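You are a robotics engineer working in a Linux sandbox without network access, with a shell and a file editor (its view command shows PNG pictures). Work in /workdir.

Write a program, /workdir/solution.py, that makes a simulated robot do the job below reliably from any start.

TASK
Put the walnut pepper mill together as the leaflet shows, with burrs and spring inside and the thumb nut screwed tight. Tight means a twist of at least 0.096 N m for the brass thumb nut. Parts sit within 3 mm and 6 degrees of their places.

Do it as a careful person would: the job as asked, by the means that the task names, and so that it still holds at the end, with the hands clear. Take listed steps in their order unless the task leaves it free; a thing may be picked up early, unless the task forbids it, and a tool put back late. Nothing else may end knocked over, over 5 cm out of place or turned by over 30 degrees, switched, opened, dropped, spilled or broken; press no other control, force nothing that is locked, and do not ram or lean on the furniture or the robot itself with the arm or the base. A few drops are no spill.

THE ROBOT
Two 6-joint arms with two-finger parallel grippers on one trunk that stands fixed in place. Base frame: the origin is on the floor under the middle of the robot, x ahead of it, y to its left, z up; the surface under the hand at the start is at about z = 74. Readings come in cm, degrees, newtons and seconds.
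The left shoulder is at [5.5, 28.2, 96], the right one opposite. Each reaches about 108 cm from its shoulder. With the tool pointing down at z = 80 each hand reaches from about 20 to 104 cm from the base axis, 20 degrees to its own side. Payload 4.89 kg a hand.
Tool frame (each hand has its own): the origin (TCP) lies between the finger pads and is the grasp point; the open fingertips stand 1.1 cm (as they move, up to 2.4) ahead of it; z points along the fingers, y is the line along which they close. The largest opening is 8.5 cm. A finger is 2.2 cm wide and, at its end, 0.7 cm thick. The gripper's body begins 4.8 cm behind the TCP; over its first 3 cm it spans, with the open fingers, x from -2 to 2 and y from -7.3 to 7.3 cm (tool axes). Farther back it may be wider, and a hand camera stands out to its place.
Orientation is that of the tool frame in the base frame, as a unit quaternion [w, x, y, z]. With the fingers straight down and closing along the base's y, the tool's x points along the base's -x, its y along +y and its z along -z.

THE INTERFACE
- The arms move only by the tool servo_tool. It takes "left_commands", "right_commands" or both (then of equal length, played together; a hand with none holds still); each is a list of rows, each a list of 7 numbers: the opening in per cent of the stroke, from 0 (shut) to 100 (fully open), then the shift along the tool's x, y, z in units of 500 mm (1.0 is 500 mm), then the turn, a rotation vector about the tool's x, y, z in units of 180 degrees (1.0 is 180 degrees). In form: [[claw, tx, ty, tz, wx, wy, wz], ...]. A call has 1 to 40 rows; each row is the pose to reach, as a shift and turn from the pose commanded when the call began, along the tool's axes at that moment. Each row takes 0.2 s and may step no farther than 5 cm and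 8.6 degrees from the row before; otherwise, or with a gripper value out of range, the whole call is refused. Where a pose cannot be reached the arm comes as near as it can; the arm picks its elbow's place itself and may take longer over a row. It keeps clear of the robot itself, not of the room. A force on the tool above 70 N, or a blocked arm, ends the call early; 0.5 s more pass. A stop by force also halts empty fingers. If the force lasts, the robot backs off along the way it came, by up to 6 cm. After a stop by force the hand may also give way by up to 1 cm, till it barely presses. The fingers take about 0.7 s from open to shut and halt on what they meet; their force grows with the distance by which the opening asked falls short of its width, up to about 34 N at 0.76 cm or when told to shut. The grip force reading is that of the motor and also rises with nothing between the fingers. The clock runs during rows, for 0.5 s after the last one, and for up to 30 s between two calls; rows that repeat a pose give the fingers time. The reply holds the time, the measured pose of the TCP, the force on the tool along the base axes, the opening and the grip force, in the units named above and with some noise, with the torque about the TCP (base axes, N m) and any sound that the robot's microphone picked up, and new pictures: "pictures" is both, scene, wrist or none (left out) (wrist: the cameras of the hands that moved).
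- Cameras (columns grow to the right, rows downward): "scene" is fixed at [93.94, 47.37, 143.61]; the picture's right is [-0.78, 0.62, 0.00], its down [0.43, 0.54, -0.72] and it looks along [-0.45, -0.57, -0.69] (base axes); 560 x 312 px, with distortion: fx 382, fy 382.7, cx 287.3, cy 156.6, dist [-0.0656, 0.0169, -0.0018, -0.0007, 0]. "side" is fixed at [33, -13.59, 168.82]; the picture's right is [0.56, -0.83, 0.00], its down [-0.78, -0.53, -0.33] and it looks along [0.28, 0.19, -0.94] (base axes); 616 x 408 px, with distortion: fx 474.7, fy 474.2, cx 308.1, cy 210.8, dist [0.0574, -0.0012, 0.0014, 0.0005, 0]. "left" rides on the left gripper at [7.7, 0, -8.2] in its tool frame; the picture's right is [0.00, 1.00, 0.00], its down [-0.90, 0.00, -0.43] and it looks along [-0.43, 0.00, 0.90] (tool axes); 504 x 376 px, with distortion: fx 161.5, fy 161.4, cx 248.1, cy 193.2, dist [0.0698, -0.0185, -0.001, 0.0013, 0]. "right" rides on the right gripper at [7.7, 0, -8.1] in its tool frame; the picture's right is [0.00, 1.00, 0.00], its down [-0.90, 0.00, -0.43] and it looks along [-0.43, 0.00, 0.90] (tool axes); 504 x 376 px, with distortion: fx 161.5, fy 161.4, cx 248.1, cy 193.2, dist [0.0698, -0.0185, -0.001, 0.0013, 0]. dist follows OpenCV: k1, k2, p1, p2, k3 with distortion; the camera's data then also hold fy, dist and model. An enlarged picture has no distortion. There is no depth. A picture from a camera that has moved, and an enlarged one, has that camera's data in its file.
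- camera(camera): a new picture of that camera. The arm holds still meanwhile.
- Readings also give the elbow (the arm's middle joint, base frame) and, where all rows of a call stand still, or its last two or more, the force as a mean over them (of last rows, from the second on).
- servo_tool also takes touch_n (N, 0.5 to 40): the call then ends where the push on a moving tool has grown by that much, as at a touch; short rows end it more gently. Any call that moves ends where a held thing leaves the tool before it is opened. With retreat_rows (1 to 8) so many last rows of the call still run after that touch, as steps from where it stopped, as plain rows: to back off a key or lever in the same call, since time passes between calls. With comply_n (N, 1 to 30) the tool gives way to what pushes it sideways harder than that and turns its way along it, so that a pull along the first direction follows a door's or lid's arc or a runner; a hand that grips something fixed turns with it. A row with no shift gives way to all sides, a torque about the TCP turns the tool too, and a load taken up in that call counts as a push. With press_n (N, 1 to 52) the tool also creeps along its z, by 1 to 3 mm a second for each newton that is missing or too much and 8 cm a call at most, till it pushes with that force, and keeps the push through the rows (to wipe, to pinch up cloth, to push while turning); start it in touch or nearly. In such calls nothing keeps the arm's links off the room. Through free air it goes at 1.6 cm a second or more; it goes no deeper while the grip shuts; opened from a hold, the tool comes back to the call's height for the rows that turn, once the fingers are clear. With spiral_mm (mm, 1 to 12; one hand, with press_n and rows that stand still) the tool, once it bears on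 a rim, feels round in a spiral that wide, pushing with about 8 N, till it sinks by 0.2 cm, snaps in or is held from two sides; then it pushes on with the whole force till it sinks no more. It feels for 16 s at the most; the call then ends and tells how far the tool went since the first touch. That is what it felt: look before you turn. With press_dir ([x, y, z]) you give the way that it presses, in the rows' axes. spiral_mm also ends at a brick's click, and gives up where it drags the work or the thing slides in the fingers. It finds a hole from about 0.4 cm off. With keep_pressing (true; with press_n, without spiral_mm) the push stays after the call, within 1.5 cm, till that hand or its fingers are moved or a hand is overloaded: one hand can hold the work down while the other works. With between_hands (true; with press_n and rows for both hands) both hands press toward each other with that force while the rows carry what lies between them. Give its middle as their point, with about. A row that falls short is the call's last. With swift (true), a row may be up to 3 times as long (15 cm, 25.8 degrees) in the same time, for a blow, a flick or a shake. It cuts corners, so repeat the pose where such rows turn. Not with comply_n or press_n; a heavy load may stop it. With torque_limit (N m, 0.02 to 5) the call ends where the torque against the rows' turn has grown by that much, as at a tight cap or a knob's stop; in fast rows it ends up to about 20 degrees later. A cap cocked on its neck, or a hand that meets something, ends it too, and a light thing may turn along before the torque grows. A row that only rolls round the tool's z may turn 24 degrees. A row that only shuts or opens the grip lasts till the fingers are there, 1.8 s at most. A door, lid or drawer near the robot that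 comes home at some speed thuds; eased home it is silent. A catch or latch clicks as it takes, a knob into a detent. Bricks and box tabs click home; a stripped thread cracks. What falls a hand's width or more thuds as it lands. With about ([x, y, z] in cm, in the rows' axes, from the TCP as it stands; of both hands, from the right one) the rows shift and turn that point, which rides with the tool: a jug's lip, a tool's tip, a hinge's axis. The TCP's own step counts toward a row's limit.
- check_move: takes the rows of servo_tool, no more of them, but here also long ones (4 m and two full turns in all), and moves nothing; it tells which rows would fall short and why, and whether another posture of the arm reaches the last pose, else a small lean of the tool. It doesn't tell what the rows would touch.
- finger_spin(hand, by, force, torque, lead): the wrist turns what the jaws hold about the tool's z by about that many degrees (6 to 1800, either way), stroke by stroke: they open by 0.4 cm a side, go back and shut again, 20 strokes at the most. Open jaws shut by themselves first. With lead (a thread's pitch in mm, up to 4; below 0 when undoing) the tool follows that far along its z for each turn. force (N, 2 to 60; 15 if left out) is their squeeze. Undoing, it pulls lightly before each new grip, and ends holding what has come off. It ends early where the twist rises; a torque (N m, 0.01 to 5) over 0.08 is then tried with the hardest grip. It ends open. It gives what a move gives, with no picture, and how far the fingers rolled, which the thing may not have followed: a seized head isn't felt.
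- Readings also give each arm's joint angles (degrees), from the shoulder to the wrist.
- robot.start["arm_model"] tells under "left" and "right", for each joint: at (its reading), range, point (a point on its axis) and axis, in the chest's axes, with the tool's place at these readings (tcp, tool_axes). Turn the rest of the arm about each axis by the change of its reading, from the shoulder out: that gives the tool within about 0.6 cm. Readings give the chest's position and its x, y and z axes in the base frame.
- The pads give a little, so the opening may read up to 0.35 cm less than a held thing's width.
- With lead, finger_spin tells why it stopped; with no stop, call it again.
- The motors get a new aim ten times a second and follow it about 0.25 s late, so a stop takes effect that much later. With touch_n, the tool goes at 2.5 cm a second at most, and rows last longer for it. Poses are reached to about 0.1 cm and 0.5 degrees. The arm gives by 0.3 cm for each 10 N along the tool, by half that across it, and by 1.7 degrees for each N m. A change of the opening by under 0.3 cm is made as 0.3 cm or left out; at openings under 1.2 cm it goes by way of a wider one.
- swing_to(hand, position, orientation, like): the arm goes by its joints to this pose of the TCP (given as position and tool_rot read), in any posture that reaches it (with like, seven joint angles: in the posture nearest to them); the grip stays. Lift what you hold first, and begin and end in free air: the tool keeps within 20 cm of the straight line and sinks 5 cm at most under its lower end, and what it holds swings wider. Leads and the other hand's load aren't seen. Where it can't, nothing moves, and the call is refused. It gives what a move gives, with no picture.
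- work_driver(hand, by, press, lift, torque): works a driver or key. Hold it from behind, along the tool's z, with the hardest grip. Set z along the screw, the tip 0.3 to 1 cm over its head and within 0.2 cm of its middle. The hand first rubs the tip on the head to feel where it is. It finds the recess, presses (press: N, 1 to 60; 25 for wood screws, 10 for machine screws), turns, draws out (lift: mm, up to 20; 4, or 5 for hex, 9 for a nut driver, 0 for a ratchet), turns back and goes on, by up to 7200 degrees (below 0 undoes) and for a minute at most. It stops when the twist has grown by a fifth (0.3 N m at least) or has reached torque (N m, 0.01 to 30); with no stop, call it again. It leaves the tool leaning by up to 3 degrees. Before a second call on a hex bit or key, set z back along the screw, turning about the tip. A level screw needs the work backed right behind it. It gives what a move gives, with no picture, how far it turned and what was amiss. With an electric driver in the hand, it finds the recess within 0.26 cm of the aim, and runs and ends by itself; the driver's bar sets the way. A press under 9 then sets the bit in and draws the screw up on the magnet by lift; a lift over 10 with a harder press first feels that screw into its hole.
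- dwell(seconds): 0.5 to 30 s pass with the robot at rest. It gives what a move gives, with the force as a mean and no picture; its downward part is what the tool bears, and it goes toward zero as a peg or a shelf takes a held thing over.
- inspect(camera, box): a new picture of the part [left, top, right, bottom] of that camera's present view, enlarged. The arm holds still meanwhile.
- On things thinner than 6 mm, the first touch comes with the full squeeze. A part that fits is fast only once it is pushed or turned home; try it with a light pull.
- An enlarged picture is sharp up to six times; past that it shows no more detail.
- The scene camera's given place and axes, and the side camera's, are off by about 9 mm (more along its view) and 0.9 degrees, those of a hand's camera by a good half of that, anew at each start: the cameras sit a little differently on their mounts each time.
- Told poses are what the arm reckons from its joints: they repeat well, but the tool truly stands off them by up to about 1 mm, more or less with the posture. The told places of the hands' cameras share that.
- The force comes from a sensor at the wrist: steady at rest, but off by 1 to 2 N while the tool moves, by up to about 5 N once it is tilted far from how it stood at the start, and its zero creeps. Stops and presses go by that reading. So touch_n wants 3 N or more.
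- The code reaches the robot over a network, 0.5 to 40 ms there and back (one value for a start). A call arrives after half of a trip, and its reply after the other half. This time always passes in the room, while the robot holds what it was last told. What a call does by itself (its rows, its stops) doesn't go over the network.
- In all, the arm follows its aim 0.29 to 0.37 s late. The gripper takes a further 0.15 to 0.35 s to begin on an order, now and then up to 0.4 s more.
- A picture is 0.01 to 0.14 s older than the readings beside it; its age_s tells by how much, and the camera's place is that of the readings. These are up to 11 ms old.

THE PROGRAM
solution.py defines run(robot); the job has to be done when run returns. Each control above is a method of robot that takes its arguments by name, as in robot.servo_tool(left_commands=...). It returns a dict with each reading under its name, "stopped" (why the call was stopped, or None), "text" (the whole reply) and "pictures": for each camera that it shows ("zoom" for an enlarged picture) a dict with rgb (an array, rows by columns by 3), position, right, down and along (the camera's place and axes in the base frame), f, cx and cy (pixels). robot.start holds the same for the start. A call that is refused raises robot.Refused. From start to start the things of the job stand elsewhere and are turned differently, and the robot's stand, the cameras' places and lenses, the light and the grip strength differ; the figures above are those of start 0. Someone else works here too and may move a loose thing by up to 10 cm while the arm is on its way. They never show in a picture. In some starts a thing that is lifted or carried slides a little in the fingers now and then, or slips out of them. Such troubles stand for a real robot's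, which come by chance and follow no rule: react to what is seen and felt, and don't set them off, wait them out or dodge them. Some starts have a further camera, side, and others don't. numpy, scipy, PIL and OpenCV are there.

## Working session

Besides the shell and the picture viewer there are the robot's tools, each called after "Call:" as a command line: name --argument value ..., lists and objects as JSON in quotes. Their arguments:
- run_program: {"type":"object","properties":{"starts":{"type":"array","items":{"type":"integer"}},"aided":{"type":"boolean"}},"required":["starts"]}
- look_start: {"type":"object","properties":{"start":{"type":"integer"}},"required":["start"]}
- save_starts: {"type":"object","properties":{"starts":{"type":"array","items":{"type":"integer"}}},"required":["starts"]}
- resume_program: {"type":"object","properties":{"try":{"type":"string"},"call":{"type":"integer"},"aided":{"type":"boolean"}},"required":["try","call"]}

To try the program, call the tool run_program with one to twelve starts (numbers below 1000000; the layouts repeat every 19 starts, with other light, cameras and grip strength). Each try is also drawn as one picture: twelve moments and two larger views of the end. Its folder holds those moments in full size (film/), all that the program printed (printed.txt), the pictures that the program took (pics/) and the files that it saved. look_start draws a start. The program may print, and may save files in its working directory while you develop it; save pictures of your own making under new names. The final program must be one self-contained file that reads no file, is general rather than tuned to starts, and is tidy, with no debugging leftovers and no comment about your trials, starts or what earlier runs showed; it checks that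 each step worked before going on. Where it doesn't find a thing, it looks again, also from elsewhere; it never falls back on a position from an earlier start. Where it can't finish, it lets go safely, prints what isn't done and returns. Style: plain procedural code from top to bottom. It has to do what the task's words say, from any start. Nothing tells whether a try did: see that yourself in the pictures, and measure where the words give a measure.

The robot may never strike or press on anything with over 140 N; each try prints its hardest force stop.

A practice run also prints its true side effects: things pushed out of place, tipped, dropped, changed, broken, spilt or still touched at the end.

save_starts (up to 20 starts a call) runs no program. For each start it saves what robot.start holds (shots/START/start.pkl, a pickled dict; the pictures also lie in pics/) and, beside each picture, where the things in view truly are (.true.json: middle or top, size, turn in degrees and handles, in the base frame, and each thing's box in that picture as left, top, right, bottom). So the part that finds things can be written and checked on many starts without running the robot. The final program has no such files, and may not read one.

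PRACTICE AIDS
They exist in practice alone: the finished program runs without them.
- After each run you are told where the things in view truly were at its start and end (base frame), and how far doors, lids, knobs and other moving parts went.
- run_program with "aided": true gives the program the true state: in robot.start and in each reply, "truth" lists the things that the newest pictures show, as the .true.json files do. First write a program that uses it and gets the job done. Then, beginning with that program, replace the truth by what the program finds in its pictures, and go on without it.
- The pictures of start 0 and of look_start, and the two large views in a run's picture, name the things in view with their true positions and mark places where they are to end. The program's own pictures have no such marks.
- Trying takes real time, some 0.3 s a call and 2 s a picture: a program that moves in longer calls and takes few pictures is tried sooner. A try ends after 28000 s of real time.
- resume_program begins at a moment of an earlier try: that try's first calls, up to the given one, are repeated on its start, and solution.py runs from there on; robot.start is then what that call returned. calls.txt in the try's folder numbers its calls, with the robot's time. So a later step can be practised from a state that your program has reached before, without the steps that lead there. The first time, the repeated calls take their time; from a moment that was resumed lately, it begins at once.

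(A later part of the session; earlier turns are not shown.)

```bash
cd /workdir/dev; cat p4_look.py p5_survey.py
```

```text
# ---------------------------------------------------------------- looking through a hand's camera

def snap(cell, hand, box):
    """An enlarged picture of a box in the hand camera's view, as a view in the base frame."""
    arm = cell["arms"][hand]
    picture = control(cell, "inspect", camera=hand, box=[int(round(edge)) for edge in box])["pictures"]["zoom"]
    told = camera_of(picture)
    if "mount" not in arm:
        arm["mount"] = arm["lens"] = inverse(arm["pose"]) @ told
    arm["pose"] = told @ inverse(arm["mount"])
    boxes = [box for each in cell["arms"].values() for box in gripper_boxes(each["pose"], each["width"])[:-1]]
    return make_view(picture["rgb"], arm["pose"] @ arm["lens"], picture["f"], picture["cx"], picture["cy"],
                     [(inverse(pose), half) for pose, half, _ in boxes])


def look(cell, hand, points, margin=0.6):
    """The sharpest view that takes in these points."""
    arm = cell["arms"][hand]
    size = arm["size"]
    local = place(inverse(arm["pose"] @ arm.get("lens", arm["mount"])), points)
    flat = local[:, :2] / np.maximum(local[:, 2:], 1)
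    square = np.minimum((flat ** 2).sum(1, keepdims=True), 2.5)
    pixels = arm["centre"] + arm["f"] * flat * (1 + arm["dist"][0] * square + arm["dist"][1] * square ** 2)
    half = np.ptp(pixels, axis=0) / 2 + margin * arm["f"] / max(local[:, 2].mean(), 5)
    half = size * np.clip((half / size).max(), 1 / 12, 1 / 2)
    middle = np.clip((pixels.min(0) + pixels.max(0)) / 2, half, size - half)
    return snap(cell, hand, np.r_[middle - half, middle + half])


def seen_from(view, base):
    """The same view, told in another frame."""
    return dict(view, pose=inverse(base) @ view["pose"], blocks=[(to_box @ base, half) for to_box, half in view["blocks"]])


def calibrate(cell, hand):
    """Find how the camera really sits on the hand, from its view of the open finger pads."""
    arm = cell["arms"][hand]
    set_jaws(cell, hand, STROKE)
    corner = np.tile(arm["centre"], 2)
    views = [snap(cell, hand, corner + np.array([left, 12, left + 110, 94]) * arm["f"] / 161.5) for left in (-128, 18)]
    pairs = [(PADS, dict(seen_from(view, arm["pose"]), blocks=())) for view in views]
    loose = [0.5] * 3 + [2] * 3
    pose, share = settle(pairs, [PADS_IN_TOOL], lattice([1.5] * 3, 0.12), 0.12, loose)
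    if share > 0.55:
        arm["lens"] = PADS_IN_TOOL @ inverse(refine(pairs, pose, loose)) @ arm["lens"]
    return share > 0.55


def spins(pose, angles):
    return [pose @ frame(rot=turn([0, 0, spin])) for spin in angles]


def find_in_hand(cell, hand):
    """Measure how the load lies between the fingers; it may have slid or turned there."""
    arm = cell["arms"][hand]
    name, held = arm["load"]
    model = MODELS[name]
    pairs = [(model, seen_from(look(cell, hand, place(arm["pose"] @ held, model["skin"]), 0.9), arm["pose"]))]
    depth = 0.02 if name == "spring" else 0.25
    near = settle(pairs, [held], lattice([0.25, 0.15, depth], 0.05), 0.05, [0.3, 0.15, depth, 0.5, 0.5, 4])
    starts = [turned(pose, tip, (0, 0, fingertip(arm["width"]) - 0.6))
              for pose in spins(held, range(-36, 37, 12) if name in KEYED else (0,))
              for tip in itertools.product((0, -8, 8), (0, -8, 8, -16, 16), (0,))]
    wide = settle(pairs, starts, lattice([0.8, 0.15, 0.8], 0.07), 0.07, [0.3, 0.15, 0.3, 5, 5, 5], 8)
    pose, share = wide if wide[1] > near[1] + (0.15 if name == "spring" else 0.07) else near
    if share < 0.3:
        raise Trouble("the %s is not to be made out between the fingers" % name)
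    arm["load"] = name, pose


def on_shaft(cell, name):
    if not {name, "mill"} <= cell["parts"].keys():
        return False
    x, y, z = place(inverse(cell["parts"]["mill"]), cell["parts"][name][:3, 3])
    return np.hypot(x, y) < 0.8 and z > 1


def stands_by_mill(cell, hand, tool, spread):
    """Shifts of a tool pose that show the shaft from either side: (how wide apart they are, from 0 to 2; poses)."""
    arm = cell["arms"][hand]
    eye, tip = (tool @ arm["lens"])[:3, 3], place(cell["parts"]["mill"], SHAFT_TOP * UP)
    ahead, side = unit(tool[:3, 0] * [1, 1, 0]), unit(tool[:3, 1] * [1, 1, 0])
    forward = -0.28 if tool[2, 0] > 0.25 else 0.28
    things = obstacles(cell, hand)
    apart, stands = 0, []
    for sign in (1, -1):
        for scale, ahead_scale in ((1, 1), (1, 0), (0.6, 0.6), (0.6, -1), (0.3, 0.3), (0, -1)):
            offset = (eye[2] - tip[2]) * (ahead_scale * forward * ahead + scale * sign * spread * side)
            stand = shifted(tool, (tip + offset - eye) * [1, 1, 0])
            if room_at(cell, hand, stand, arm["width"], things, True) > 0.4:
                apart += 0.4 + 0.4 * scale + 0.2 * ahead_scale
                stands.append(stand)
                break
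    return apart, stands


def views_of_mill(cell, hand, choices, spread, points):
    """Look from either side of the shaft with one of these {key: (worth, tool pose)}; gives the key and the views."""
    arm, views = cell["arms"][hand], []
    found = {key: stands_by_mill(cell, hand, tool, spread) for key, (_, tool) in choices.items()}
    key = max(choices, key=lambda each: choices[each][0] + 1.5 * found[each][0])
    for stand in sorted(found[key][1], key=lambda pose: np.linalg.norm(pose[:3, 3] - arm["pose"][:3, 3])):
        travel(cell, hand, stand)
        views.append(look(cell, hand, points, 1.0))
        views[-1]["blocks"] += [(inverse(pose), half) for pose, half, _ in load_box(arm, arm["pose"])]
    if not views:
        raise Trouble("there is no room to look at the mill")
    return key, views


def fit_mill(cell, views):
    """Measure the place and turn of the mill as far as it is built."""
    model, expected = MODELS["mill"], at_rest(cell, "mill", cell["parts"]["mill"])
    pose, share = settle([(model, view) for view in views], [expected], lattice([0.9, 0.9, 0], 0.07), 0.07,
                         [0.3, 0.3, 0.05, 0.2, 0.2, 1])
    if share < 0.3:
        raise lose(cell, "mill", expected[:3, 3])
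    shaft = make_model(model["solids"][2:4], 0.1, model["solids"][:2] + model["solids"][4:])
    pairs = [(shaft, view) for view in views]
    loose = [0.08, 0.08, 0.03, 0.1, 0.1, 1 if cell["done"] else 6]
    turns = (0,) if cell["done"] else np.arange(-40, 50, 10)
    fits = [refine(pairs, start, loose, (3, 2, 2, 1.5, 1.5)) for start in spins(pose, turns)]
    pose = refine(pairs, max(fits, key=lambda fit: np.divide(*support(pairs, fit))), loose, (2, 1.5, 1.5))
    cell["parts"]["mill"] = frame(pose[:3, 3], turn([0, 0, heading_of(pose[:3, 0])]))


def fit_on_shaft(cell, name, views):
    """Fit a part at its seat or higher on the shaft; gives its pose, or None if what it would hide shows as well."""
    mill, built = cell["parts"]["mill"], MODELS["mill"]
    model = make_model(raised(SOLIDS[name], SEAT[name]), around=built["solids"])
    pairs, loose = [(model, view) for view in views], [0.15, 0.15, 0.2, 2, 2, 5]
    starts = spins(mill, dict(cone=range(0, 36, 6), crank=range(0, 360, 10)).get(name, (0,)))
    if name == "crank":
        starts += [start @ turned(np.eye(4), [0, 8, 0], (2.0, 0, SEAT[name])) for start in starts]
    way_up = max(SHAFT_TOP - SEAT[name], 1) / 2
    near = settle(pairs, starts, lattice([0.4, 0.4, 0.15], 0.07), 0.07, loose)
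    wide = settle(pairs, starts, lattice([0.25, 0.25, way_up], 0.07) + way_up * UP, 0.07, loose)
    pose, share = wide if wide[1] > near[1] + 0.1 else near
    bare, covered = ([(dict(built, solids=each["solids"]), view) for view in views] for each in (built, model))
    mill = settle(bare, [mill], lattice([0.4, 0.4, 0], 0.07), 0.07, [0.15, 0.15, 0.1, 0.5, 0.5, 2])[0]
    showing, to_hide = np.subtract(support(bare, mill), support(covered, mill))
    doubt = showing / max(to_hide, 1) if pose[2, 3] < mill[2, 3] + 0.5 else 0.2
    if share > max(doubt + 0.18, 0.33) and support(pairs, pose)[1] > 2 * WIDTH[name]:
        return pose @ frame(SEAT[name] * UP)
    return None


def find_on_shaft(cell, hand, name):
    """Look from both sides for a part on the shaft; gives its height over its seat, or None if it isn't there."""
    mill, skin = cell["parts"]["mill"], MODELS[name]["skin"]
    set_jaws(cell, hand, 1.5)
    choices = {heading: (0, frame(place(mill, (SHAFT_TOP + 6) * UP), tool_rot(heading))) for heading in (180, 110, 250)}
    choices["as it is"] = 0.5, cell["arms"][hand]["aim"]
    _, views = views_of_mill(cell, hand, choices, 0.5, place(mill, np.r_[skin, skin + 2 * UP] + SEAT[name] * UP))
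    pose = fit_on_shaft(cell, name, views)
    if pose is None:
        return None
    cell["parts"][name] = pose
    return pose[2, 3] - mill[2, 3] - SEAT[name]


# ---------------------------------------------------------------- finding the board and the parts

TABLE, BOARD_BEVEL = 74.0, 0.25
BOARD_MODEL = make_model([(body([(1, -BOARD[2]), (1, -BOARD_BEVEL)], oblong(*BOARD[:2], (BOARD_CORNER,) * 2)), None)], 0.5)
SURVEY_HEIGHT, SURVEY_HALF, SURVEY_GRAIN = 40.0, 22.0, 0.05
STATIONS = ((-6, 16), (-6, -16), (-1, 0), (-22, 18), (-22, -18), (-6, 36), (-6, -36))


def find_board(cell):
    """Look down with both hands from well above the table, check their cameras and fit the board's outline."""
    for ahead in (62, 72, 52):
        for hand, arm in cell["arms"].items():
            move(cell, hand, lifted(arm["aim"], TABLE + 36))
            move(cell, hand, frame([ahead, 22 * arm["side"], TABLE + 36], tool_rot(180)))
        if not all([calibrate(cell, hand) for hand in HANDS]):
            continue
        views = [snap(cell, hand, [0, 0, *arm["size"]]) for hand, arm in cell["arms"].items()]
        middle = frame([ahead + 3, 0, TABLE + BOARD[2]])
        pose, share = settle([(BOARD_MODEL, view) for view in views], spins(middle, range(-12, 13, 3)),
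                             lattice([18, 24, 1.5], 0.7), 0.7, [2, 2, 2, 0.01, 0.01, 3])
        if share > 0.35:
            top = middle[2, 3] if abs(pose[2, 3] - middle[2, 3]) < 0.3 else pose[2, 3]
            cell["board"] = frame([*pose[:2, 3], top], turn([0, 0, heading_of(pose[:3, 0])]))
            return
    raise Trouble("the board is not to be seen")


def overview(cell, hand, middle):
    """A sharp view straight down on a square of the table, pieced together from enlarged pictures."""
    arm, top = cell["arms"][hand], cell["board"][2, 3]
    park(cell, OTHER[hand])
    stand = frame([middle[0] + 3.5, middle[1], top + SURVEY_HEIGHT - 8], tool_rot(180))
    while posture(arm, stand) is None:
        stand = eased(arm, stand, 0.2)
    travel(cell, hand, stand, STROKE)
    eye, middle = (arm["pose"] @ arm["lens"])[:3, 3], np.r_[middle[:2], top]
    count, f = int(2 * SURVEY_HALF / SURVEY_GRAIN), (eye[2] - top) / SURVEY_GRAIN
    down = dict(pose=frame(eye, tool_rot(90)), f=f, centre=count / 2 + (eye - middle)[1::-1] / SURVEY_GRAIN)
    floor = eye + (eye[2] - top) * ray(down, np.dstack(np.meshgrid(np.arange(count), np.arange(count))))
    colours, weights = np.zeros((count, count, 3)), np.zeros((count, count))
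    half = SURVEY_HALF * np.array([1 / 3, 1 / 2, 0])
    for x, y in ((x, y) for x in (-2, 0, 2) for y in (-1, 1)):
        tile = look(cell, hand, middle + half * ([x, y, 0] + CORNERS), 1.5)
        pixels = project(tile, floor)[0]
        inside = np.minimum(pixels, np.array(tile["rgb"].shape[1::-1]) - 1 - pixels).min(2)
        weight = np.clip(inside / 40, 0, 1) ** 2
        colours += weight[..., None] * sample(tile["rgb"], pixels)
        weights += weight
    view = make_view(colours / np.maximum(weights, 1e-9)[..., None], down["pose"], f, *down["centre"], tile["blocks"])
    return tidy_overview(cell, dict(view, floor_points=floor), weights > 0)


def tidy_overview(cell, view, covered):
    """Note the board's grey, and drop the edges that the board's rim and the view's own border make."""
    floor = view["floor_points"]
    board = view["image"][on_board(cell, floor, -1) & covered]
    rim = on_board(cell, floor, 0.25) & ~on_board(cell, floor, -0.25)
    keep = cv2.erode(np.uint8(covered), np.ones((9, 9))) * np.where(rim, 0.01, 1)
    return dict(view, tensor=np.float32(view["tensor"] * keep[..., None]),
                grey=np.percentile(board, 40, axis=0) if len(board) > 5000 else np.full(3, 170.0))


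def busyness(cell, view, radius):
    """How much a view from above has, within a radius of each place, of sharp edges in several directions."""
    xx, xy, yy = np.moveaxis(view["tensor"], 2, 0)
    weight = (xx + yy) / (xx + yy + (4 * view["floor"]) ** 2) ** 2
    xx, xy, yy = (cv2.GaussianBlur(np.float32(part * weight), (0, 0), radius / SURVEY_GRAIN) for part in (xx, xy, yy))
    before_leaflet = place(inverse(cell["board"]), view["floor_points"])[..., 0] < BOARD[0] + 2
    return np.float32(((xx + yy) / 2 - np.hypot((xx - yy) / 2, xy)) * radius * before_leaflet)


def ways_to_lie(cell, name, spot, step):
    """Lists of rotations for a part that stands, lies toppled, is upside down or leans on the board's edge."""
    headings = np.arange(0, 360, step)
    if name == "crank":
        ways = [[turn([0, 0, heading]) @ turn(tip) for heading in headings]
                for tip in ([0, 0, 0], [90, 0, 0], [-90, 0, 0], [0, -163, 0])]
    else:
        period = dict(mill=360 if "crank" in cell["done"] else 90, cone=180).get(name, 1)
        spun = [turn([0, 0, heading]) for heading in headings if heading < period]
        toppled = [turn(level(heading) * tilt) for heading in headings for tilt in TOPPLED.get(name, ())]
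        ways = [spun, toppled, [rot @ turn([180, 0, 0]) for rot in spun if name not in ("mill", "spring")]]
    for outward in (cell["board"][:3, :3] @ level(heading) for heading in range(0, 360, 90)):
        if spot is not None and MODELS[name]["half"][0] > 1.5 and on_board(cell, spot - 3 * outward) \
                and not on_board(cell, spot + 1.5 * outward):
            ways.append([turn(np.cross(UP, outward) * (27 if name == "ring" else 18)) @ rot for rot in ways[0]])
    return [way for way in ways if way]


def slid_to(eye, points, heights):
    """Points moved along their lines of sight to these heights."""
    return eye + (points - eye) * ((heights - eye[2]) / (points[..., 2] - eye[2]))[..., None]


def colour_match(name, view, pose):
    """From 0 to 1: how well the picture has a part's colours at a pose, taking the board as grey."""
    core = MODELS[name]["core"]
    colours = sample(view["image"], project(view, place(pose, core))[0][None]) / view["grey"]
    hue, tint, light = cv2.cvtColor(np.float32(colours), cv2.COLOR_RGB2HSV)[0].T
    walnut = (hue > 6) & (hue < 27) & (tint > 0.2) | (light < 0.3)
    brass, glare = (hue > 29) & (hue < 66) & (tint > 0.45), (light > 1.1) & (tint < 0.5)
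    plain, knob = tint < 0.3, (core[:, 0] > 4) & (core[:, 2] > 0.7)
    if name == "crank":
        return min((brass | glare)[~knob].mean() / 0.55, walnut[knob].mean() / 0.55, 1)
    right = dict(cone=plain & (light > 0.7), ring=plain & (light < 0.75) | (light < 0.35), spring=plain,
                 barrel=walnut, disc=brass | glare, head=walnut, nut=brass).get(name, plain | walnut)
    return min(right.mean() / 0.55, 1)


def likely_places(cell, name, view, busy):
    """Where a part's middle may be, from a scan of all busy places of a view from above."""
    model, eye, step = MODELS[name], view["pose"][:3, 3], 0.2
    reach = int(min(model["half"].max(), 2.5) / SURVEY_GRAIN)
    floor = view["floor_points"][::4, ::4][cv2.dilate(np.uint8(busy), np.ones((reach, reach)))[::4, ::4] > 0]
    zones = np.floor((floor[:, :2] - eye[:2]) / 15 + 0.5) @ [1, 10]
    found = []
    for rot in sum(ways_to_lie(cell, name, None, 15 if model["size"] > 6.5 else 30), []):
        rise = ((model["middle"] - model["skin"]) @ rot[2]).max()
        middles = slid_to(eye, floor, cell["board"][2, 3] + rise)
        middles = slid_to(eye, middles, ground(cell, middles, 0.5) + rise)
        for zone in np.unique(zones):
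            group = middles[zones == zone]
            pose = frame(group.mean(0) - rot @ model["middle"], rot)
            borne, total = scan([(model, view)], pose, group - group.mean(0), step, 60)
            for _ in range(2):
                best = borne.argmax()
                colour = colour_match(name, view, shifted(pose, group[best] - group.mean(0)))
                found.append((borne[best] * (0.3 + 0.7 * colour) - 0.15 * total, group[best]))
                borne[np.abs(group - group[best]).max(1) < 2] = 0
    places = []
    for worth, middle in sorted(found, key=lambda pair: -pair[0]):
        if worth > 0 and len(places) < 4 and all(np.linalg.norm(middle - other) > 2.5 for other in places):
            places.append(middle)
    return places


def looseness(cell, name, pose):
    """How far a resting part's pose may be off along and about x, y and z."""
    skin = place(pose, MODELS[name]["skin"])
    by_edge = on_board(cell, skin, 0.3).any() and not on_board(cell, place(pose, MODELS[name]["middle"]), -0.5)
    standing = angle(pose[:3, 2], UP) < 5 and not by_edge
    return [0.3, 0.3, 0.015, 0.3, 0.3, 4] if standing else [0.3, 0.3, 0.08, 4, 4, 4]


def fit_resting(cell, name, views, middle, reach, expected=None, favour=0.0):
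    """Try every way in which a part may lie about a point; gives the best one as the last view shows it.

    The way up of an expected pose is given some favour.
    """
    model, eye = MODELS[name], views[-1]["pose"][:3, 3]
    pairs, fits = [(model, view) for view in views], []
    ways = [] if expected is None else [[expected]]
    for rots in ways_to_lie(cell, name, middle, 9):
        spot = middle
        for _ in range(2):
            pose = at_rest(cell, name, frame(spot - rots[0] @ model["middle"], rots[0]))
            spot = slid_to(eye, spot, place(pose, model["middle"])[2])
        ways.append([frame(spot - rot @ model["middle"], rot) for rot in rots])
    for poses in ways:
        loose = looseness(cell, name, poses[0])
        joint = settle(pairs, poses, lattice([reach, reach, 0], 0.08), 0.08, loose, 3)[0]
        borne = total = 0
        for pair in pairs:
            pose = refine([pair], joint, loose) if len(pairs) > 1 else joint
            borne, total = np.add((borne, total), support([pair], pose))
        as_expected = expected is not None and angle(pose[:3, 2], expected[:3, 2]) < 30
        fits.append(((borne - 0.4 * total) / total ** 0.5 + favour * as_expected, pose))
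    return max(fits, key=lambda fit: fit[0])[1]


def guesses(cell, view, names):
    """(worth, name, pose, view) for each fit of a part that a view from above bears out."""
    found = []
    for name in names:
        busy = busyness(cell, view, 0.6 if MODELS[name]["half"][1] < 2 else 1.6)
        for middle in likely_places(cell, name, view, busy > 0.015):
            pose = fit_resting(cell, name, [view], middle, max(0.7, 0.2 * MODELS[name]["size"]))
            borne, total = support([(MODELS[name], view)], pose)
            borne *= 0.3 + 0.7 * colour_match(name, view, pose)
            borne *= min(sample(busy, project(view, place(pose, MODELS[name]["core"]))[0][None]).max() / 0.03, 1)
            in_front = place(inverse(cell["board"]), place(pose, MODELS[name]["middle"]))[0] < BOARD[0] + 1
            if borne > 0.33 * total and in_front:
                found.append((borne - 0.25 * total, name, pose, view))
    return found


def covered_by(view, name, pose):
    """The coarse cells of a view that a part covers."""
    return set(map(tuple, np.int32(project(view, place(pose, MODELS[name]["core"]))[0] * SURVEY_GRAIN / 0.5)))


def sort_out(found):
    """One pose for each part, the best borne out first, such that no two claim the same place."""
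    parts = {}
    for _, name, pose, view in sorted(found, key=lambda guess: -guess[0]):
        if name not in parts:
            covered = covered_by(view, name, pose)
            if all(len(covered & covered_by(view, *other)) < 0.45 * len(covered) for other in parts.items()):
                parts[name] = pose
    return parts


def survey(cell):
    """Look the table over and place all loose parts anew, from one station after another till none is missing."""
    in_hand = [arm["load"][0] for arm in cell["arms"].values() if arm["load"]]
    names = [name for name in ("mill", *ORDER) if name not in in_hand + cell["done"] and not on_shaft(cell, name)]
    stations = list(place(cell["board"], [[x, y, 0] for x, y in STATIONS]))
    stations[2:2] = [spot for spot in cell["missing"].values() if spot is not None][:1]
    found, parts = [], {}
    for count, middle in enumerate(stations):
        hand = HANDS[int(middle[1] < cell["board"][1, 3])]
        try:
            found += guesses(cell, overview(cell, OTHER[hand] if cell["arms"][hand]["load"] else hand, middle), names)
        except Trouble as trouble:
            print(trouble)
        doubts = [sum(name == other and np.linalg.norm(pose[:3, 3] - spot) < 1.5 for other, spot in cell["mistakes"])
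                  for _, name, pose, _ in found]
        parts = sort_out([(guess[0] / (1 + doubt), *guess[1:]) for guess, doubt in zip(found, doubts)
                          if doubt < 2 or count == len(stations) - 1])
        if count > 0 and all(name in parts for name in cell["missing"]):
            break
    if "mill" in parts and "mill" not in cell["missing"] and \
            np.linalg.norm((parts["mill"] - cell["parts"]["mill"])[:3, 3]) < 0.6:
        del parts["mill"]
    cell["parts"].update(parts)
    cell["missing"] = {name: spot for name, spot in cell["missing"].items() if name not in parts}


def teeth_showing(views, pose):
    """Whether the ring's top has the light tips of its teeth: 1 if so, -1 if not, 0 if the views don't show it."""
    bearings = np.radians(np.arange(360))
    circle, ripples = np.c_[np.cos(bearings), np.sin(bearings), np.zeros(360)], []
    for view in views:
        eye, tips = place(inverse(pose), view["pose"][:3, 3]), 1.11 * circle + 1.66 * UP
        sight = tips[:, None] + unit(eye - tips)[:, None] * np.linspace(0.15, 4, 25)[:, None]
        clear = ~solid_at(MODELS["ring"], sight).any(1) & ~blocked(view, place(pose, tips))
        for radius in np.arange(1.02, 1.21, 0.03) if clear.mean() > 0.3 and eye[2] > 4 else ():
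            light = sample(view["image"], project(view, place(pose, radius * circle + 1.65 * UP))[0][None])[0].sum(1) + 1
            ripple = light / np.convolve(np.r_[light[-10:], light, light[:9]], np.ones(20) / 20, "valid") - 1
            ripples.append(2 * abs((ripple * np.exp(18j * bearings))[clear].mean()))
    return np.sign(max(ripples) - 0.1) if ripples else 0


def ring_way_up(cell, views, pose, expected):
    """The ring's outline is the same at both ends: choose the end by its teeth, or else as expected."""
    ends = [pose, pose @ frame(1.8 * UP, turn([180, 0, 0]))]
    least = -1 if cell["ring_flips"] < 4 and abs(pose[2, 2]) > 0.7 else 0
    pose = max(ends, key=lambda end: 2 * max(teeth_showing(views, end), least) + 0.5 * end[:3, 2] @ expected[:3, 2])
    cell["ring_flips"] += pose[2, 2] < -0.5 < expected[2, 2]
    return pose
```

```bash
cd /workdir/dev; cat p6_handle.py p8_main.py dbg.py r6.py
```

```text
# ---------------------------------------------------------------- choosing a grip

def grip_on(name, rot, centre, limits, aside=0.0):
    """A part's pose in the tool frame when a point of it is held near the fingertips.

    rot is the tool's rotation in the part's frame; limits are (direction, distance) pairs in that frame: how far
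    the pads may reach from the point.
    """
    tip = fingertip(WIDTH[name]) - PAD_CORNER
    corners = np.array([[x * (1.1 - PAD_CORNER), 0, tip] for x in (-1, 1)])
    point = np.array([-aside, 0, tip - 0.6])
    for direction, distance in limits * 6:
        way = (direction @ rot) * [1, 0, 1]
        over = ((corners - point) @ way).max() + PAD_CORNER * np.linalg.norm(way) - distance
        point = point + max(over, 0) * way / max(way @ way, 0.1)
    return inverse(frame(centre - rot @ point, rot))


def upright_grip(name, spin, lean, extra=0.0, at=(0, 0, 0)):
    return grip_on(name, tool_rot(spin, lean), at + (LOWEST[name] + extra + 0.5) * UP, [(-UP, 0.5)],
                   0.3 * np.sign(lean) * (abs(lean) < 35))


def back_off(tool, distance):
    """A pose on the way in to a grip: as nearly above it as the open fingers allow."""
    return shifted(tool, distance * unit(UP - tool[2, 1] * tool[:3, 1]))


def strain(arm, tool):
    """How awkward a pose is for an arm, from 0 to about 1."""
    stance = posture(arm, tool)
    return 0.5 * (stance["roll"] / 166) ** 4 + 5 * max(stance["stretch"] - 0.85, 0) + \
        max(-tool[1, 3] * arm["side"], 0) / 60


def rate(cell, hand, tool, width, things, loaded=False, way_in=19):
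    """The worth of a pose that is reached from above: its room, less its strain; None where it won't do."""
    arm = cell["arms"][hand]
    room = room_at(cell, hand, tool, width, things) if tool[1, 3] * arm["side"] > -32 else 0
    for height in np.arange(3, way_in + 3, 4):
        if room > 0.15:
            room = min(room, room_at(cell, hand, back_off(tool, height), width, things, loaded))
    return min(room, 1.2) - 0.4 * strain(arm, tool) if room > 0.15 else None


def pick_ratings(cell, hand, name, grips):
    """(worth, grip, opening) for each grip with which a loose part can be taken."""
    points, weights = obstacles(cell, hand, [name], False)
    own = place(cell["parts"][name], MODELS[name]["skin"])
    things = np.concatenate([points, own]), np.r_[weights, np.full(len(own), 4.0)]
    for held in grips:
        tool, width = cell["parts"][name] @ inverse(held), grip_width(name, held)
        for play, cost in ((1.6, 0), (0.9, 0.3)) if tool[2, 2] < -0.45 else ():
            worth = rate(cell, hand, tool, width + play, things)
            if worth is not None:
                yield worth - cost, held, width + play


def seat_ratings(cell, hand, name, held, turns):
    """{turn on the shaft: worth} for each turn with which a held part can be brought to its seat."""
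    things, mill = obstacles(cell, hand, [name, "mill"], False), cell["parts"]["mill"]
    rated = {}
    for spin, pose in zip(turns, spins(mill @ frame((SEAT[name] + 0.3) * UP), turns)):
        if name == "crank" and np.abs(wrap(heading_of(pose[:3, 0]) - np.array(cell["crank_headings"]))).min() > 45:
            continue
        swept = spins(shifted(pose, (SHOULDER - SEAT[name]) * UP), (-KEY_PLAY, KEY_PLAY) if name in KEYED else ())
        if all(room_at(cell, hand, each @ inverse(held), WIDTH[name], things) > 0.15 for each in swept):
            rated[spin] = rate(cell, hand, pose @ inverse(held), WIDTH[name] + 1.2, things,
                               way_in=SHAFT_TOP + 3 - SEAT[name])
    return {spin: worth for spin, worth in rated.items() if worth is not None}


def plan_mount(cell, name, hands=HANDS):
    """The best (hand, grip, opening) that takes a part from where it lies straight to its seat, or None."""
    tilt, plans = angle(cell["parts"][name][:3, 2], UP), []
    for hand, (rank, lean) in itertools.product(hands if tilt < 40 else (), enumerate(LEANS[name])):
        seats = seat_ratings(cell, hand, name, upright_grip(name, 0, lean), range(0, 360, 15))
        for extra, spin in itertools.product((0, 0.3) if name == "crank" or tilt > 8 else (0,), range(0, 360, 15)):
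            fitting = [worth for turned_by, worth in seats.items() if name not in KEYED or (turned_by - spin) % 90 == 0]
            if name == "crank":
                fitting = seat_ratings(cell, hand, name, upright_grip(name, spin, lean), range(0, 360, 90)).values()
            grips = [upright_grip(name, spin, lean, extra)] if fitting else []
            plans += [(worth + max(fitting) - 0.5 * rank - extra, hand, held, opening)
                      for worth, held, opening in pick_ratings(cell, hand, name, grips)]
    return max(plans, key=lambda plan: plan[0])[1:] if plans else None


def shifting_grips(cell, name):
    """Grips with which a part can be carried elsewhere and, where it doesn't stand, turned toward upright."""
    part, all_round = cell["parts"][name], range(0, 360, 15)
    tilt, down = angle(part[:3, 2], UP), -part[2, :3]
    if tilt < 40:
        holds = [(0, (0, 0, 0))] + [(0.3, (0, 0, 0))] * (tilt > 8 or name == "crank") + [(0.9, KNOB)] * (name == "crank")
        return [upright_grip(name, spin, lean, extra, at)
                for spin in all_round for lean in (0, 25, -25, 45) for extra, at in holds]
    centre = KNOB + 1.35 * UP if name == "crank" and tilt < 125 else WAIST[name] * UP
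    middle = place(part, centre)
    floor, base = (down, middle[2] - ground(cell, middle) - 0.2), (-UP, min(centre[2] - 0.15, 0.9))
    if tilt > 125:
        return [grip_on(name, tool_rot(spin, lean), centre, [floor, (-np.sign(lean) * level(spin), WIDTH[name] / 2 - 0.15)])
                for spin in all_round for lean in (-150, -135, -120, 120, 135, 150, 180)]
    return [grip_on(name, tool_rot(heading_of(down) + spin, lean), centre, [floor] + [base] * (abs(lean) < 70))
            for spin in (-15, 0, 15, 165, 180, 195) for size in (35, 45, 55, 65, 90, 115) for lean in (-size, size)]


def makeshift_grips(cell, name):
    """Grips from above that only serve to take a part out of a tight place."""
    part, grips = cell["parts"][name], []
    axes = [part[:3, 2 if abs(part[2, 2]) < 0.7 else 0], cell["board"][:3, 0]]
    for centre in (0.4 * UP, KNOB + 1.1 * UP, np.divide(KNOB, 2)) if name == "crank" else (MODELS[name]["middle"],):
        middle = place(part, centre)
        floor = -part[2, :3], middle[2] - ground(cell, middle) - 0.2
        grips += [grip_on(name, part[:3, :3].T @ tool_rot(heading_of(axis) + spin, lean), centre, [floor], aside)
                  for axis in axes for spin in range(0, 360, 90) for lean in (0, -25, 25) for aside in (0, -0.5, 0.5)]
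    return [held for held in grips if 0.75 < grip_width(name, held) < STROKE - 1.6]


def ways_down(name, held):
    """(cost, lean of the hand) for setting a load down, the cheapest first: upright, or as near to it as may be."""
    half = MODELS[name]["half"]
    steepest, ways = np.degrees(np.arctan2(half[:2].max(), half[2])), []
    for lean in np.arange(-55, 56, 2.5):
        tilt = angle(tool_rot(0, lean) @ held[:3, 2], UP)
        costs = [rest / 60 + abs(tilt - rest) / 20 for rest in (*TOPPLED.get(name, ()), 180)]
        ways.append((min(1.5 * tilt / steepest, *costs) + abs(lean) / 1000, lean))
    return sorted(ways)


def plan_shift(cell, name, hands=HANDS):
    """The best (hand, grip, opening) for moving a part to a better place, or None."""
    for grips in (shifting_grips, makeshift_grips):
        plans = [(worth - 1.5 * ways_down(name, held)[0][0] - 0.1 * np.hypot(*held[:2, 3]), hand, held, opening)
                 for hand in hands for worth, held, opening in pick_ratings(cell, hand, name, grips(cell, name))]
        if plans:
            return max(plans, key=lambda plan: plan[0])[1:]
    return None


def free_spots(cell, name, near):
    """Places on the board with room all round, a little way from where a part was, the best first."""
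    spots = place(cell["board"], lattice([8, 22, 0], 2) - [1, 0, 0])
    spots = spots[np.linalg.norm((spots - near)[:, :2], axis=1) > 4]
    room = np.full(len(spots), 6.0)
    for other, pose in cell["parts"].items():
        points = place(pose, MODELS[other]["skin"])
        gaps = np.linalg.norm(spots[:, None, :2] - points[:, :2], axis=2) - 0.4 * (points[:, 2] - spots[:, 2:])
        room = np.minimum(room, gaps.min(1) - MODELS[name]["half"][0] + 1)
    unhandy = np.abs(spots[:, 1]) + np.abs(spots[:, 0] - 62)
    cost = 0.02 * np.linalg.norm(spots - near, axis=1) + (0.2 if name == "mill" else 0.08) * unhandy - room
    return spots[np.argsort(cost)]


def plan_set_down(cell, hand):
    """The best pose on the board for the load; one that will lie on its side is turned to face a hand."""
    arm = cell["arms"][hand]
    name, held = arm["load"]
    things, spots = obstacles(cell, hand), free_spots(cell, name, arm["pose"][:3, 3])[:48:4]
    for _, lean in ways_down(name, held)[::2]:
        places = []
        for (rank, spot), heading in itertools.product(enumerate(spots), range(0, 360, 20)):
            part = frame(rot=tool_rot(heading, lean)) @ held
            part = at_rest(cell, name, shifted(part, spot - place(part, MODELS[name]["middle"])))
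            worth = rate(cell, hand, shifted(part @ inverse(held), 0.3 * UP), arm["width"] + 1.2, things, True)
            if worth is not None:
                places.append((worth - 0.15 * rank + abs(part[1, 2]), part))
        if places:
            return max(places, key=lambda pair: pair[0])[1]
    raise Trouble("there is no room to put the %s down" % name)


def stand_off(tool, distance):
    return shifted(tool, -distance * unit(tool[:3, 2] * [1, 1, 0]) + 0.1 * distance * UP)


def plan_hold(cell, hand):
    """The best (worth, tool pose) for steadying the foot while the other hand turns the nut, or None."""
    mill = cell["parts"]["mill"]
    above = [frame(place(mill, height * UP), tool_rot(heading)) for height in (16.4, 21) for heading in range(0, 360, 45)]
    stances = [posture(cell["arms"][OTHER[hand]], tool) for tool in above]
    if stances.count(None) > 4 or not seat_ratings(cell, OTHER[hand], "nut", upright_grip("nut", 0, 0), (0, 120, 240)):
        return None
    boxes = [box for tool in above for box in gripper_boxes(tool, 3)[10:]]
    column = points_on(boxes + link_boxes(next(filter(None, stances))["joints"]))
    things = obstacles(cell, hand, other_arm=False)
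    plans = []
    for spin in range(0, 360, 10):
        tool = mill @ inverse(upright_grip("mill", spin, 60))
        worth = rate(cell, hand, stand_off(tool, 8), STROKE, things)
        if worth is not None and min(room_at(cell, hand, stand_off(tool, d), STROKE, things) for d in (0, 3)) > 0.15:
            boxes = gripper_boxes(tool, STROKE)[11:12] + link_boxes(posture(cell["arms"][hand], tool)["joints"])
            apart = clearance(cell, boxes, (column, np.full(len(column), 0.5)))
            if apart > 0.3:
                plans.append((worth + apart, tool))
    return max(plans, key=lambda plan: plan[0], default=None)


def crank_headings(cell):
    """The ways in which the crank may point so that a hand can still steady the mill for the nut."""
    headings = []
    for mill in spins(cell["parts"]["mill"], (0,) if "crank" in cell["done"] else (0, 90, 180, 270)):
        built = {name: mill @ frame(SEAT[name] * UP) for name in ("barrel", "head", "crank")}
        if any(plan_hold(dict(cell, parts=dict(built, mill=mill)), hand) for hand in HANDS):
            headings.append(heading_of(mill[:3, 0]))
    return headings


# ---------------------------------------------------------------- the job

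def free_hands(cell):
    """Lift both hands clear; a hand lets go of a nut that is on its thread."""
    for hand, arm in cell["arms"].items():
        if arm["screwing"]:
            cell["missing"]["nut"] = arm["pose"][:3, 3]
            let_go(cell, hand, arm["pose"] @ arm["load"][1])
        if not arm["steadies"]:
            rise(cell, hand)
    for hand, arm in cell["arms"].items():
        if arm["steadies"]:
            park(cell, OTHER[hand])
            leave_mill(cell, hand)
            rise(cell, hand)


def recover(cell, name):
    """After a mishap: free the hands, find out where things are, and put down what is still held."""
    free_hands(cell)
    cell["mishaps"] += 1
    empty = [hand for hand, arm in cell["arms"].items() if not arm["load"]]
    if cell["missing"].get(name) is not None and "mill" not in cell["missing"]:
        hand = empty[cell["mishaps"] % len(empty)]
        park(cell, OTHER[hand])
        if seated(cell, hand, name) and name != "nut":
            return count_in(cell, name)
    if cell["missing"] or not on_shaft(cell, name):
        survey(cell)
    for hand, arm in cell["arms"].items():
        if arm["load"] and "mill" not in cell["missing"]:
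            set_down(cell, hand)


def stands_well(cell):
    """Whether the mill stands flat, clear of the board's edge, and where both hands can work on it."""
    mill = cell["parts"]["mill"]
    if angle(mill[:3, 2], UP) > 4 or on_board(cell, mill[:3, 3], -2) != on_board(cell, mill[:3, 3], 2.5):
        return False
    cell["crank_headings"] = crank_headings(cell)
    return len(cell["crank_headings"]) >= (1 if cell["done"] else 3)


def advance(cell, name):
    """Take the next step with a part."""
    for needed in ("mill", name):
        if needed in cell["missing"]:
            raise Trouble("the %s has not been found" % needed)
    if not stands_well(cell):
        shift(cell, "mill")
    elif name == "nut":
        fasten(cell)
    elif plan_mount(cell, name) is None:
        shift(cell, name)
    else:
        hand = take(cell, name, plan_mount)
        if hand:
            let_go(cell, hand, bring_to_seat(cell, hand))
            confirm(cell, hand, name)


def put_on(cell, name):
    troubled = False
    for _ in range(30):
        try:
            (recover if troubled else advance)(cell, name)
            troubled = False
        except Trouble as trouble:
            print(trouble)
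            troubled = True
        if name in cell["done"]:
            return
    raise Trouble("the %s could not be put on" % name)


def withdraw(cell):
    """Put down whatever is still held and take both hands out of the way."""
    for step, hand in ((step, hand) for step in ("free", "set down", "park") for hand in HANDS):
        try:
            if step == "free":
                free_hands(cell)
            elif step == "park":
                park(cell, hand)
            elif cell["arms"][hand]["load"]:
                set_down(cell, hand)
        except Trouble as trouble:
            print(trouble)


def run(robot):
    cell = dict(robot=robot, arms={hand: make_arm(robot.start, hand) for hand in HANDS}, parts={}, done=[],
                missing=dict.fromkeys(("mill", *ORDER)), mistakes=[], mishaps=0, ring_flips=0, crank_headings=[])
    MODELS["mill"] = mill_model([])
    try:
        find_board(cell)
        survey(cell)
        for name in ORDER:
            put_on(cell, name)
    except Trouble as trouble:
        print(trouble)
    if "board" in cell:
        withdraw(cell)
    undone = [name for name in ORDER if name not in cell["done"]]
    print("not done: " + ", ".join(undone) if undone else "the mill is put together")
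# ---- development tail
import pickle, time, traceback
np.set_printoptions(precision=2, suppress=True, linewidth=160)
NAMES={'mill foot':'foot','white cone burr':'cone','grey ring burr':'ring','steel spring':'spring','walnut barrel':'barrel','brass bearing disc':'disc','walnut mill head':'head','brass crank':'crank','brass thumb nut':'nut','grey plastic board':'board'}
D=dict(truth={},n=0,t=0,log=open('log.txt','w'))
import builtins
def log(*a): builtins.print('%.1f'%D['t'],*a,file=D['log'],flush=True)
def note(r):
    for t in r.get('truth',[]) or []:
        if t['name'] in NAMES: D['truth'][NAMES[t['name']]]=t
    D['t']=r.get('time',D['t'])
_control=control
def control(cell,name,**a):
    if D['t']>3000: raise SystemError('time cap')
    r=_control(cell,name,**a); note(r); D['calls']=D.get('calls',0)+1
    if name=='inspect': D['pic']=r['pictures']['zoom']
    else:
        h=D['h']=a.get('hand') or ('left' if 'left_commands' in a else 'right' if 'right_commands' in a else D['h'])
        log('#%d'%D['calls'],name,h,len(a.get(h+'_commands',[])),{k:v for k,v in a.items() if 'commands' not in k},cell['arms'][h]['pose'][:3,3],'F',r[h+'_ft_force'],'T',r[h+'_wrist_torque'],'w',r[h+'_grip_width'],'j7',r[h+'_joint angles'][6],r['stopped'] or '',
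            ' | '.join(l for l in r['text'].split('\n') if not l.startswith(('left_','right_','time:','chest')) and 'joints allow' not in l))
    return r
_snap=snap
def snap(cell,hand,box):
    v=_snap(cell,hand,box); D['n']+=1; v['id']=D['n']; p=D['pic']; a=cell['arms'][hand]
    if not D.get('nosave'): pickle.dump(dict(jpg=cv2.imencode('.png',p['rgb'])[1],pose=v['pose'],f=v['f'],c=v['centre'],blocks=v['blocks'],hand=hand,tool=a['pose'],lens=a['lens'],width=a['width'],load=a['load'],parts=dict(cell.get('parts',{})),done=list(cell.get('done',[])),board=cell.get('board'),truth=dict(D['truth'])),open('v%03d.pkl'%D['n'],'wb'))
    log('#%d'%D['calls'],'view',D['n'],hand,np.round(box))
    return v
_settle=settle
def settle(pairs,*a,**k):
    pose,q=_settle(pairs,*a,**k)
    if not D.get('quiet'):
        nm=[n for n,m in MODELS.items() if m is pairs[0][0]]
        log('   fit',nm,[v.get('id') for _,v in pairs],'%.2f'%q,pose[:3,3],'z',pose[:3,2],'yaw %.1f'%heading_of(pose[:3,0]))
        D.setdefault('fits',[]).append((nm[0] if nm and nm[0]!='mill' else pairs[0][0]['solids'],[(v.get('id'),v['pose']) for _,v in pairs],pose,q)); pickle.dump(D['fits'],open('fits.pkl','wb'))
    return pose,q
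def truth_pose(t):
    p=np.array(t['centre'],float); p[2]=t['foot_top_z'][0]
    if t['name']=='brass crank': p-=2.4*level(t['yaw'])
    return frame(p,turn([0,0,t['yaw']]))
def true_survey(cell):
    b=D['truth']['board']; cell['board']=frame(b['centre'][:2]+[b['foot_top_z'][1]],turn([0,0,b['yaw']+90]))
    cell['parts']={n:truth_pose(t) for n,t in D['truth'].items() if n!='board'}
def checkpoint(cell,tag):
    pickle.dump(({k:v for k,v in cell.items() if k not in('robot','reply')},D['truth']),open('ck_%s_%d.pkl'%(tag,D['calls']),'wb')); log('checkpoint',tag,D['calls'])
def tr(*names): return ' '.join('%s %s %s tilt %s yaw %s;'%(n,D['truth'][n]['centre'],D['truth'][n]['foot_top_z'],D['truth'][n]['tilt'],D['truth'][n]['yaw']) for n in names)
def save_view(v,name,**more):
    pickle.dump(dict(jpg=cv2.imencode('.png',np.uint8(np.clip(v['rgb']+.5,0,255)))[1],pose=v['pose'],f=v['f'],c=v['centre'],blocks=v['blocks'],truth=dict(D['truth']),**more),open(name+'.pkl','wb'))
_print=print
def print(*a):
    log('PRINT',*a)
    if not (str(a[0]).startswith('the ') and str(a[0]).endswith(' is on')): _print('%.0f #%d'%(D['t'],D['calls']),*a)
_advance=advance
def advance(cell,name):
    checkpoint(cell,name); return _advance(cell,name)
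_overview=overview
def overview(cell,hand,middle):
    D['nosave']=1
    try: v=_overview(cell,hand,middle)
    finally: D['nosave']=0
    save_view(v,'mos_%d'%D['calls'],board=cell['board'],covered=np.packbits(v['rgb'].sum(2)>0),arms=cell['arms']); return v
_guesses=guesses
def guesses(*a):
    D['quiet']=1; g=_guesses(*a); D['quiet']=0
    log('guesses',' '.join('%s %.0f %s t%.0f;'%(n,w,np.round(place(p,MODELS[n]['middle']),1),angle(p[:3,2],UP)) for w,n,p,v in g)); return g
_fit_resting=fit_resting
def fit_resting(cell,name,views,*a):
    q=D.get('quiet'); D['quiet']=1; p=_fit_resting(cell,name,views,*a); D['quiet']=q
    if not q:
        s=np.divide(*support([(MODELS[name],v) for v in views],p))
        log('   rest',name,[v['id'] for v in views],'%.2f'%s,p[:3,3],'z',p[:3,2],'yaw %.1f'%heading_of(p[:3,0]))
        D.setdefault('fits',[]).append((name if name!='mill' else MODELS[name]['solids'],[(v.get('id'),v['pose']) for v in views],p,s))
    return p
def wrapped(fn):
    def f(cell,*a):
        r=fn(cell,*a); log('==',fn.__name__,[x for x in a if isinstance(x,(str,float))],'->',r if np.ndim(r)==0 else ''); return r
    return f
for _n in ('find_on_shaft','lowest_release','shift','calibrate','prove_twist','spin_nut','stands_well','thread','lower'): globals()[_n]=wrapped(globals()[_n])
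_teeth=teeth_showing
def teeth_showing(*a):
    r=_teeth(*a); log('teeth',r); return r
```

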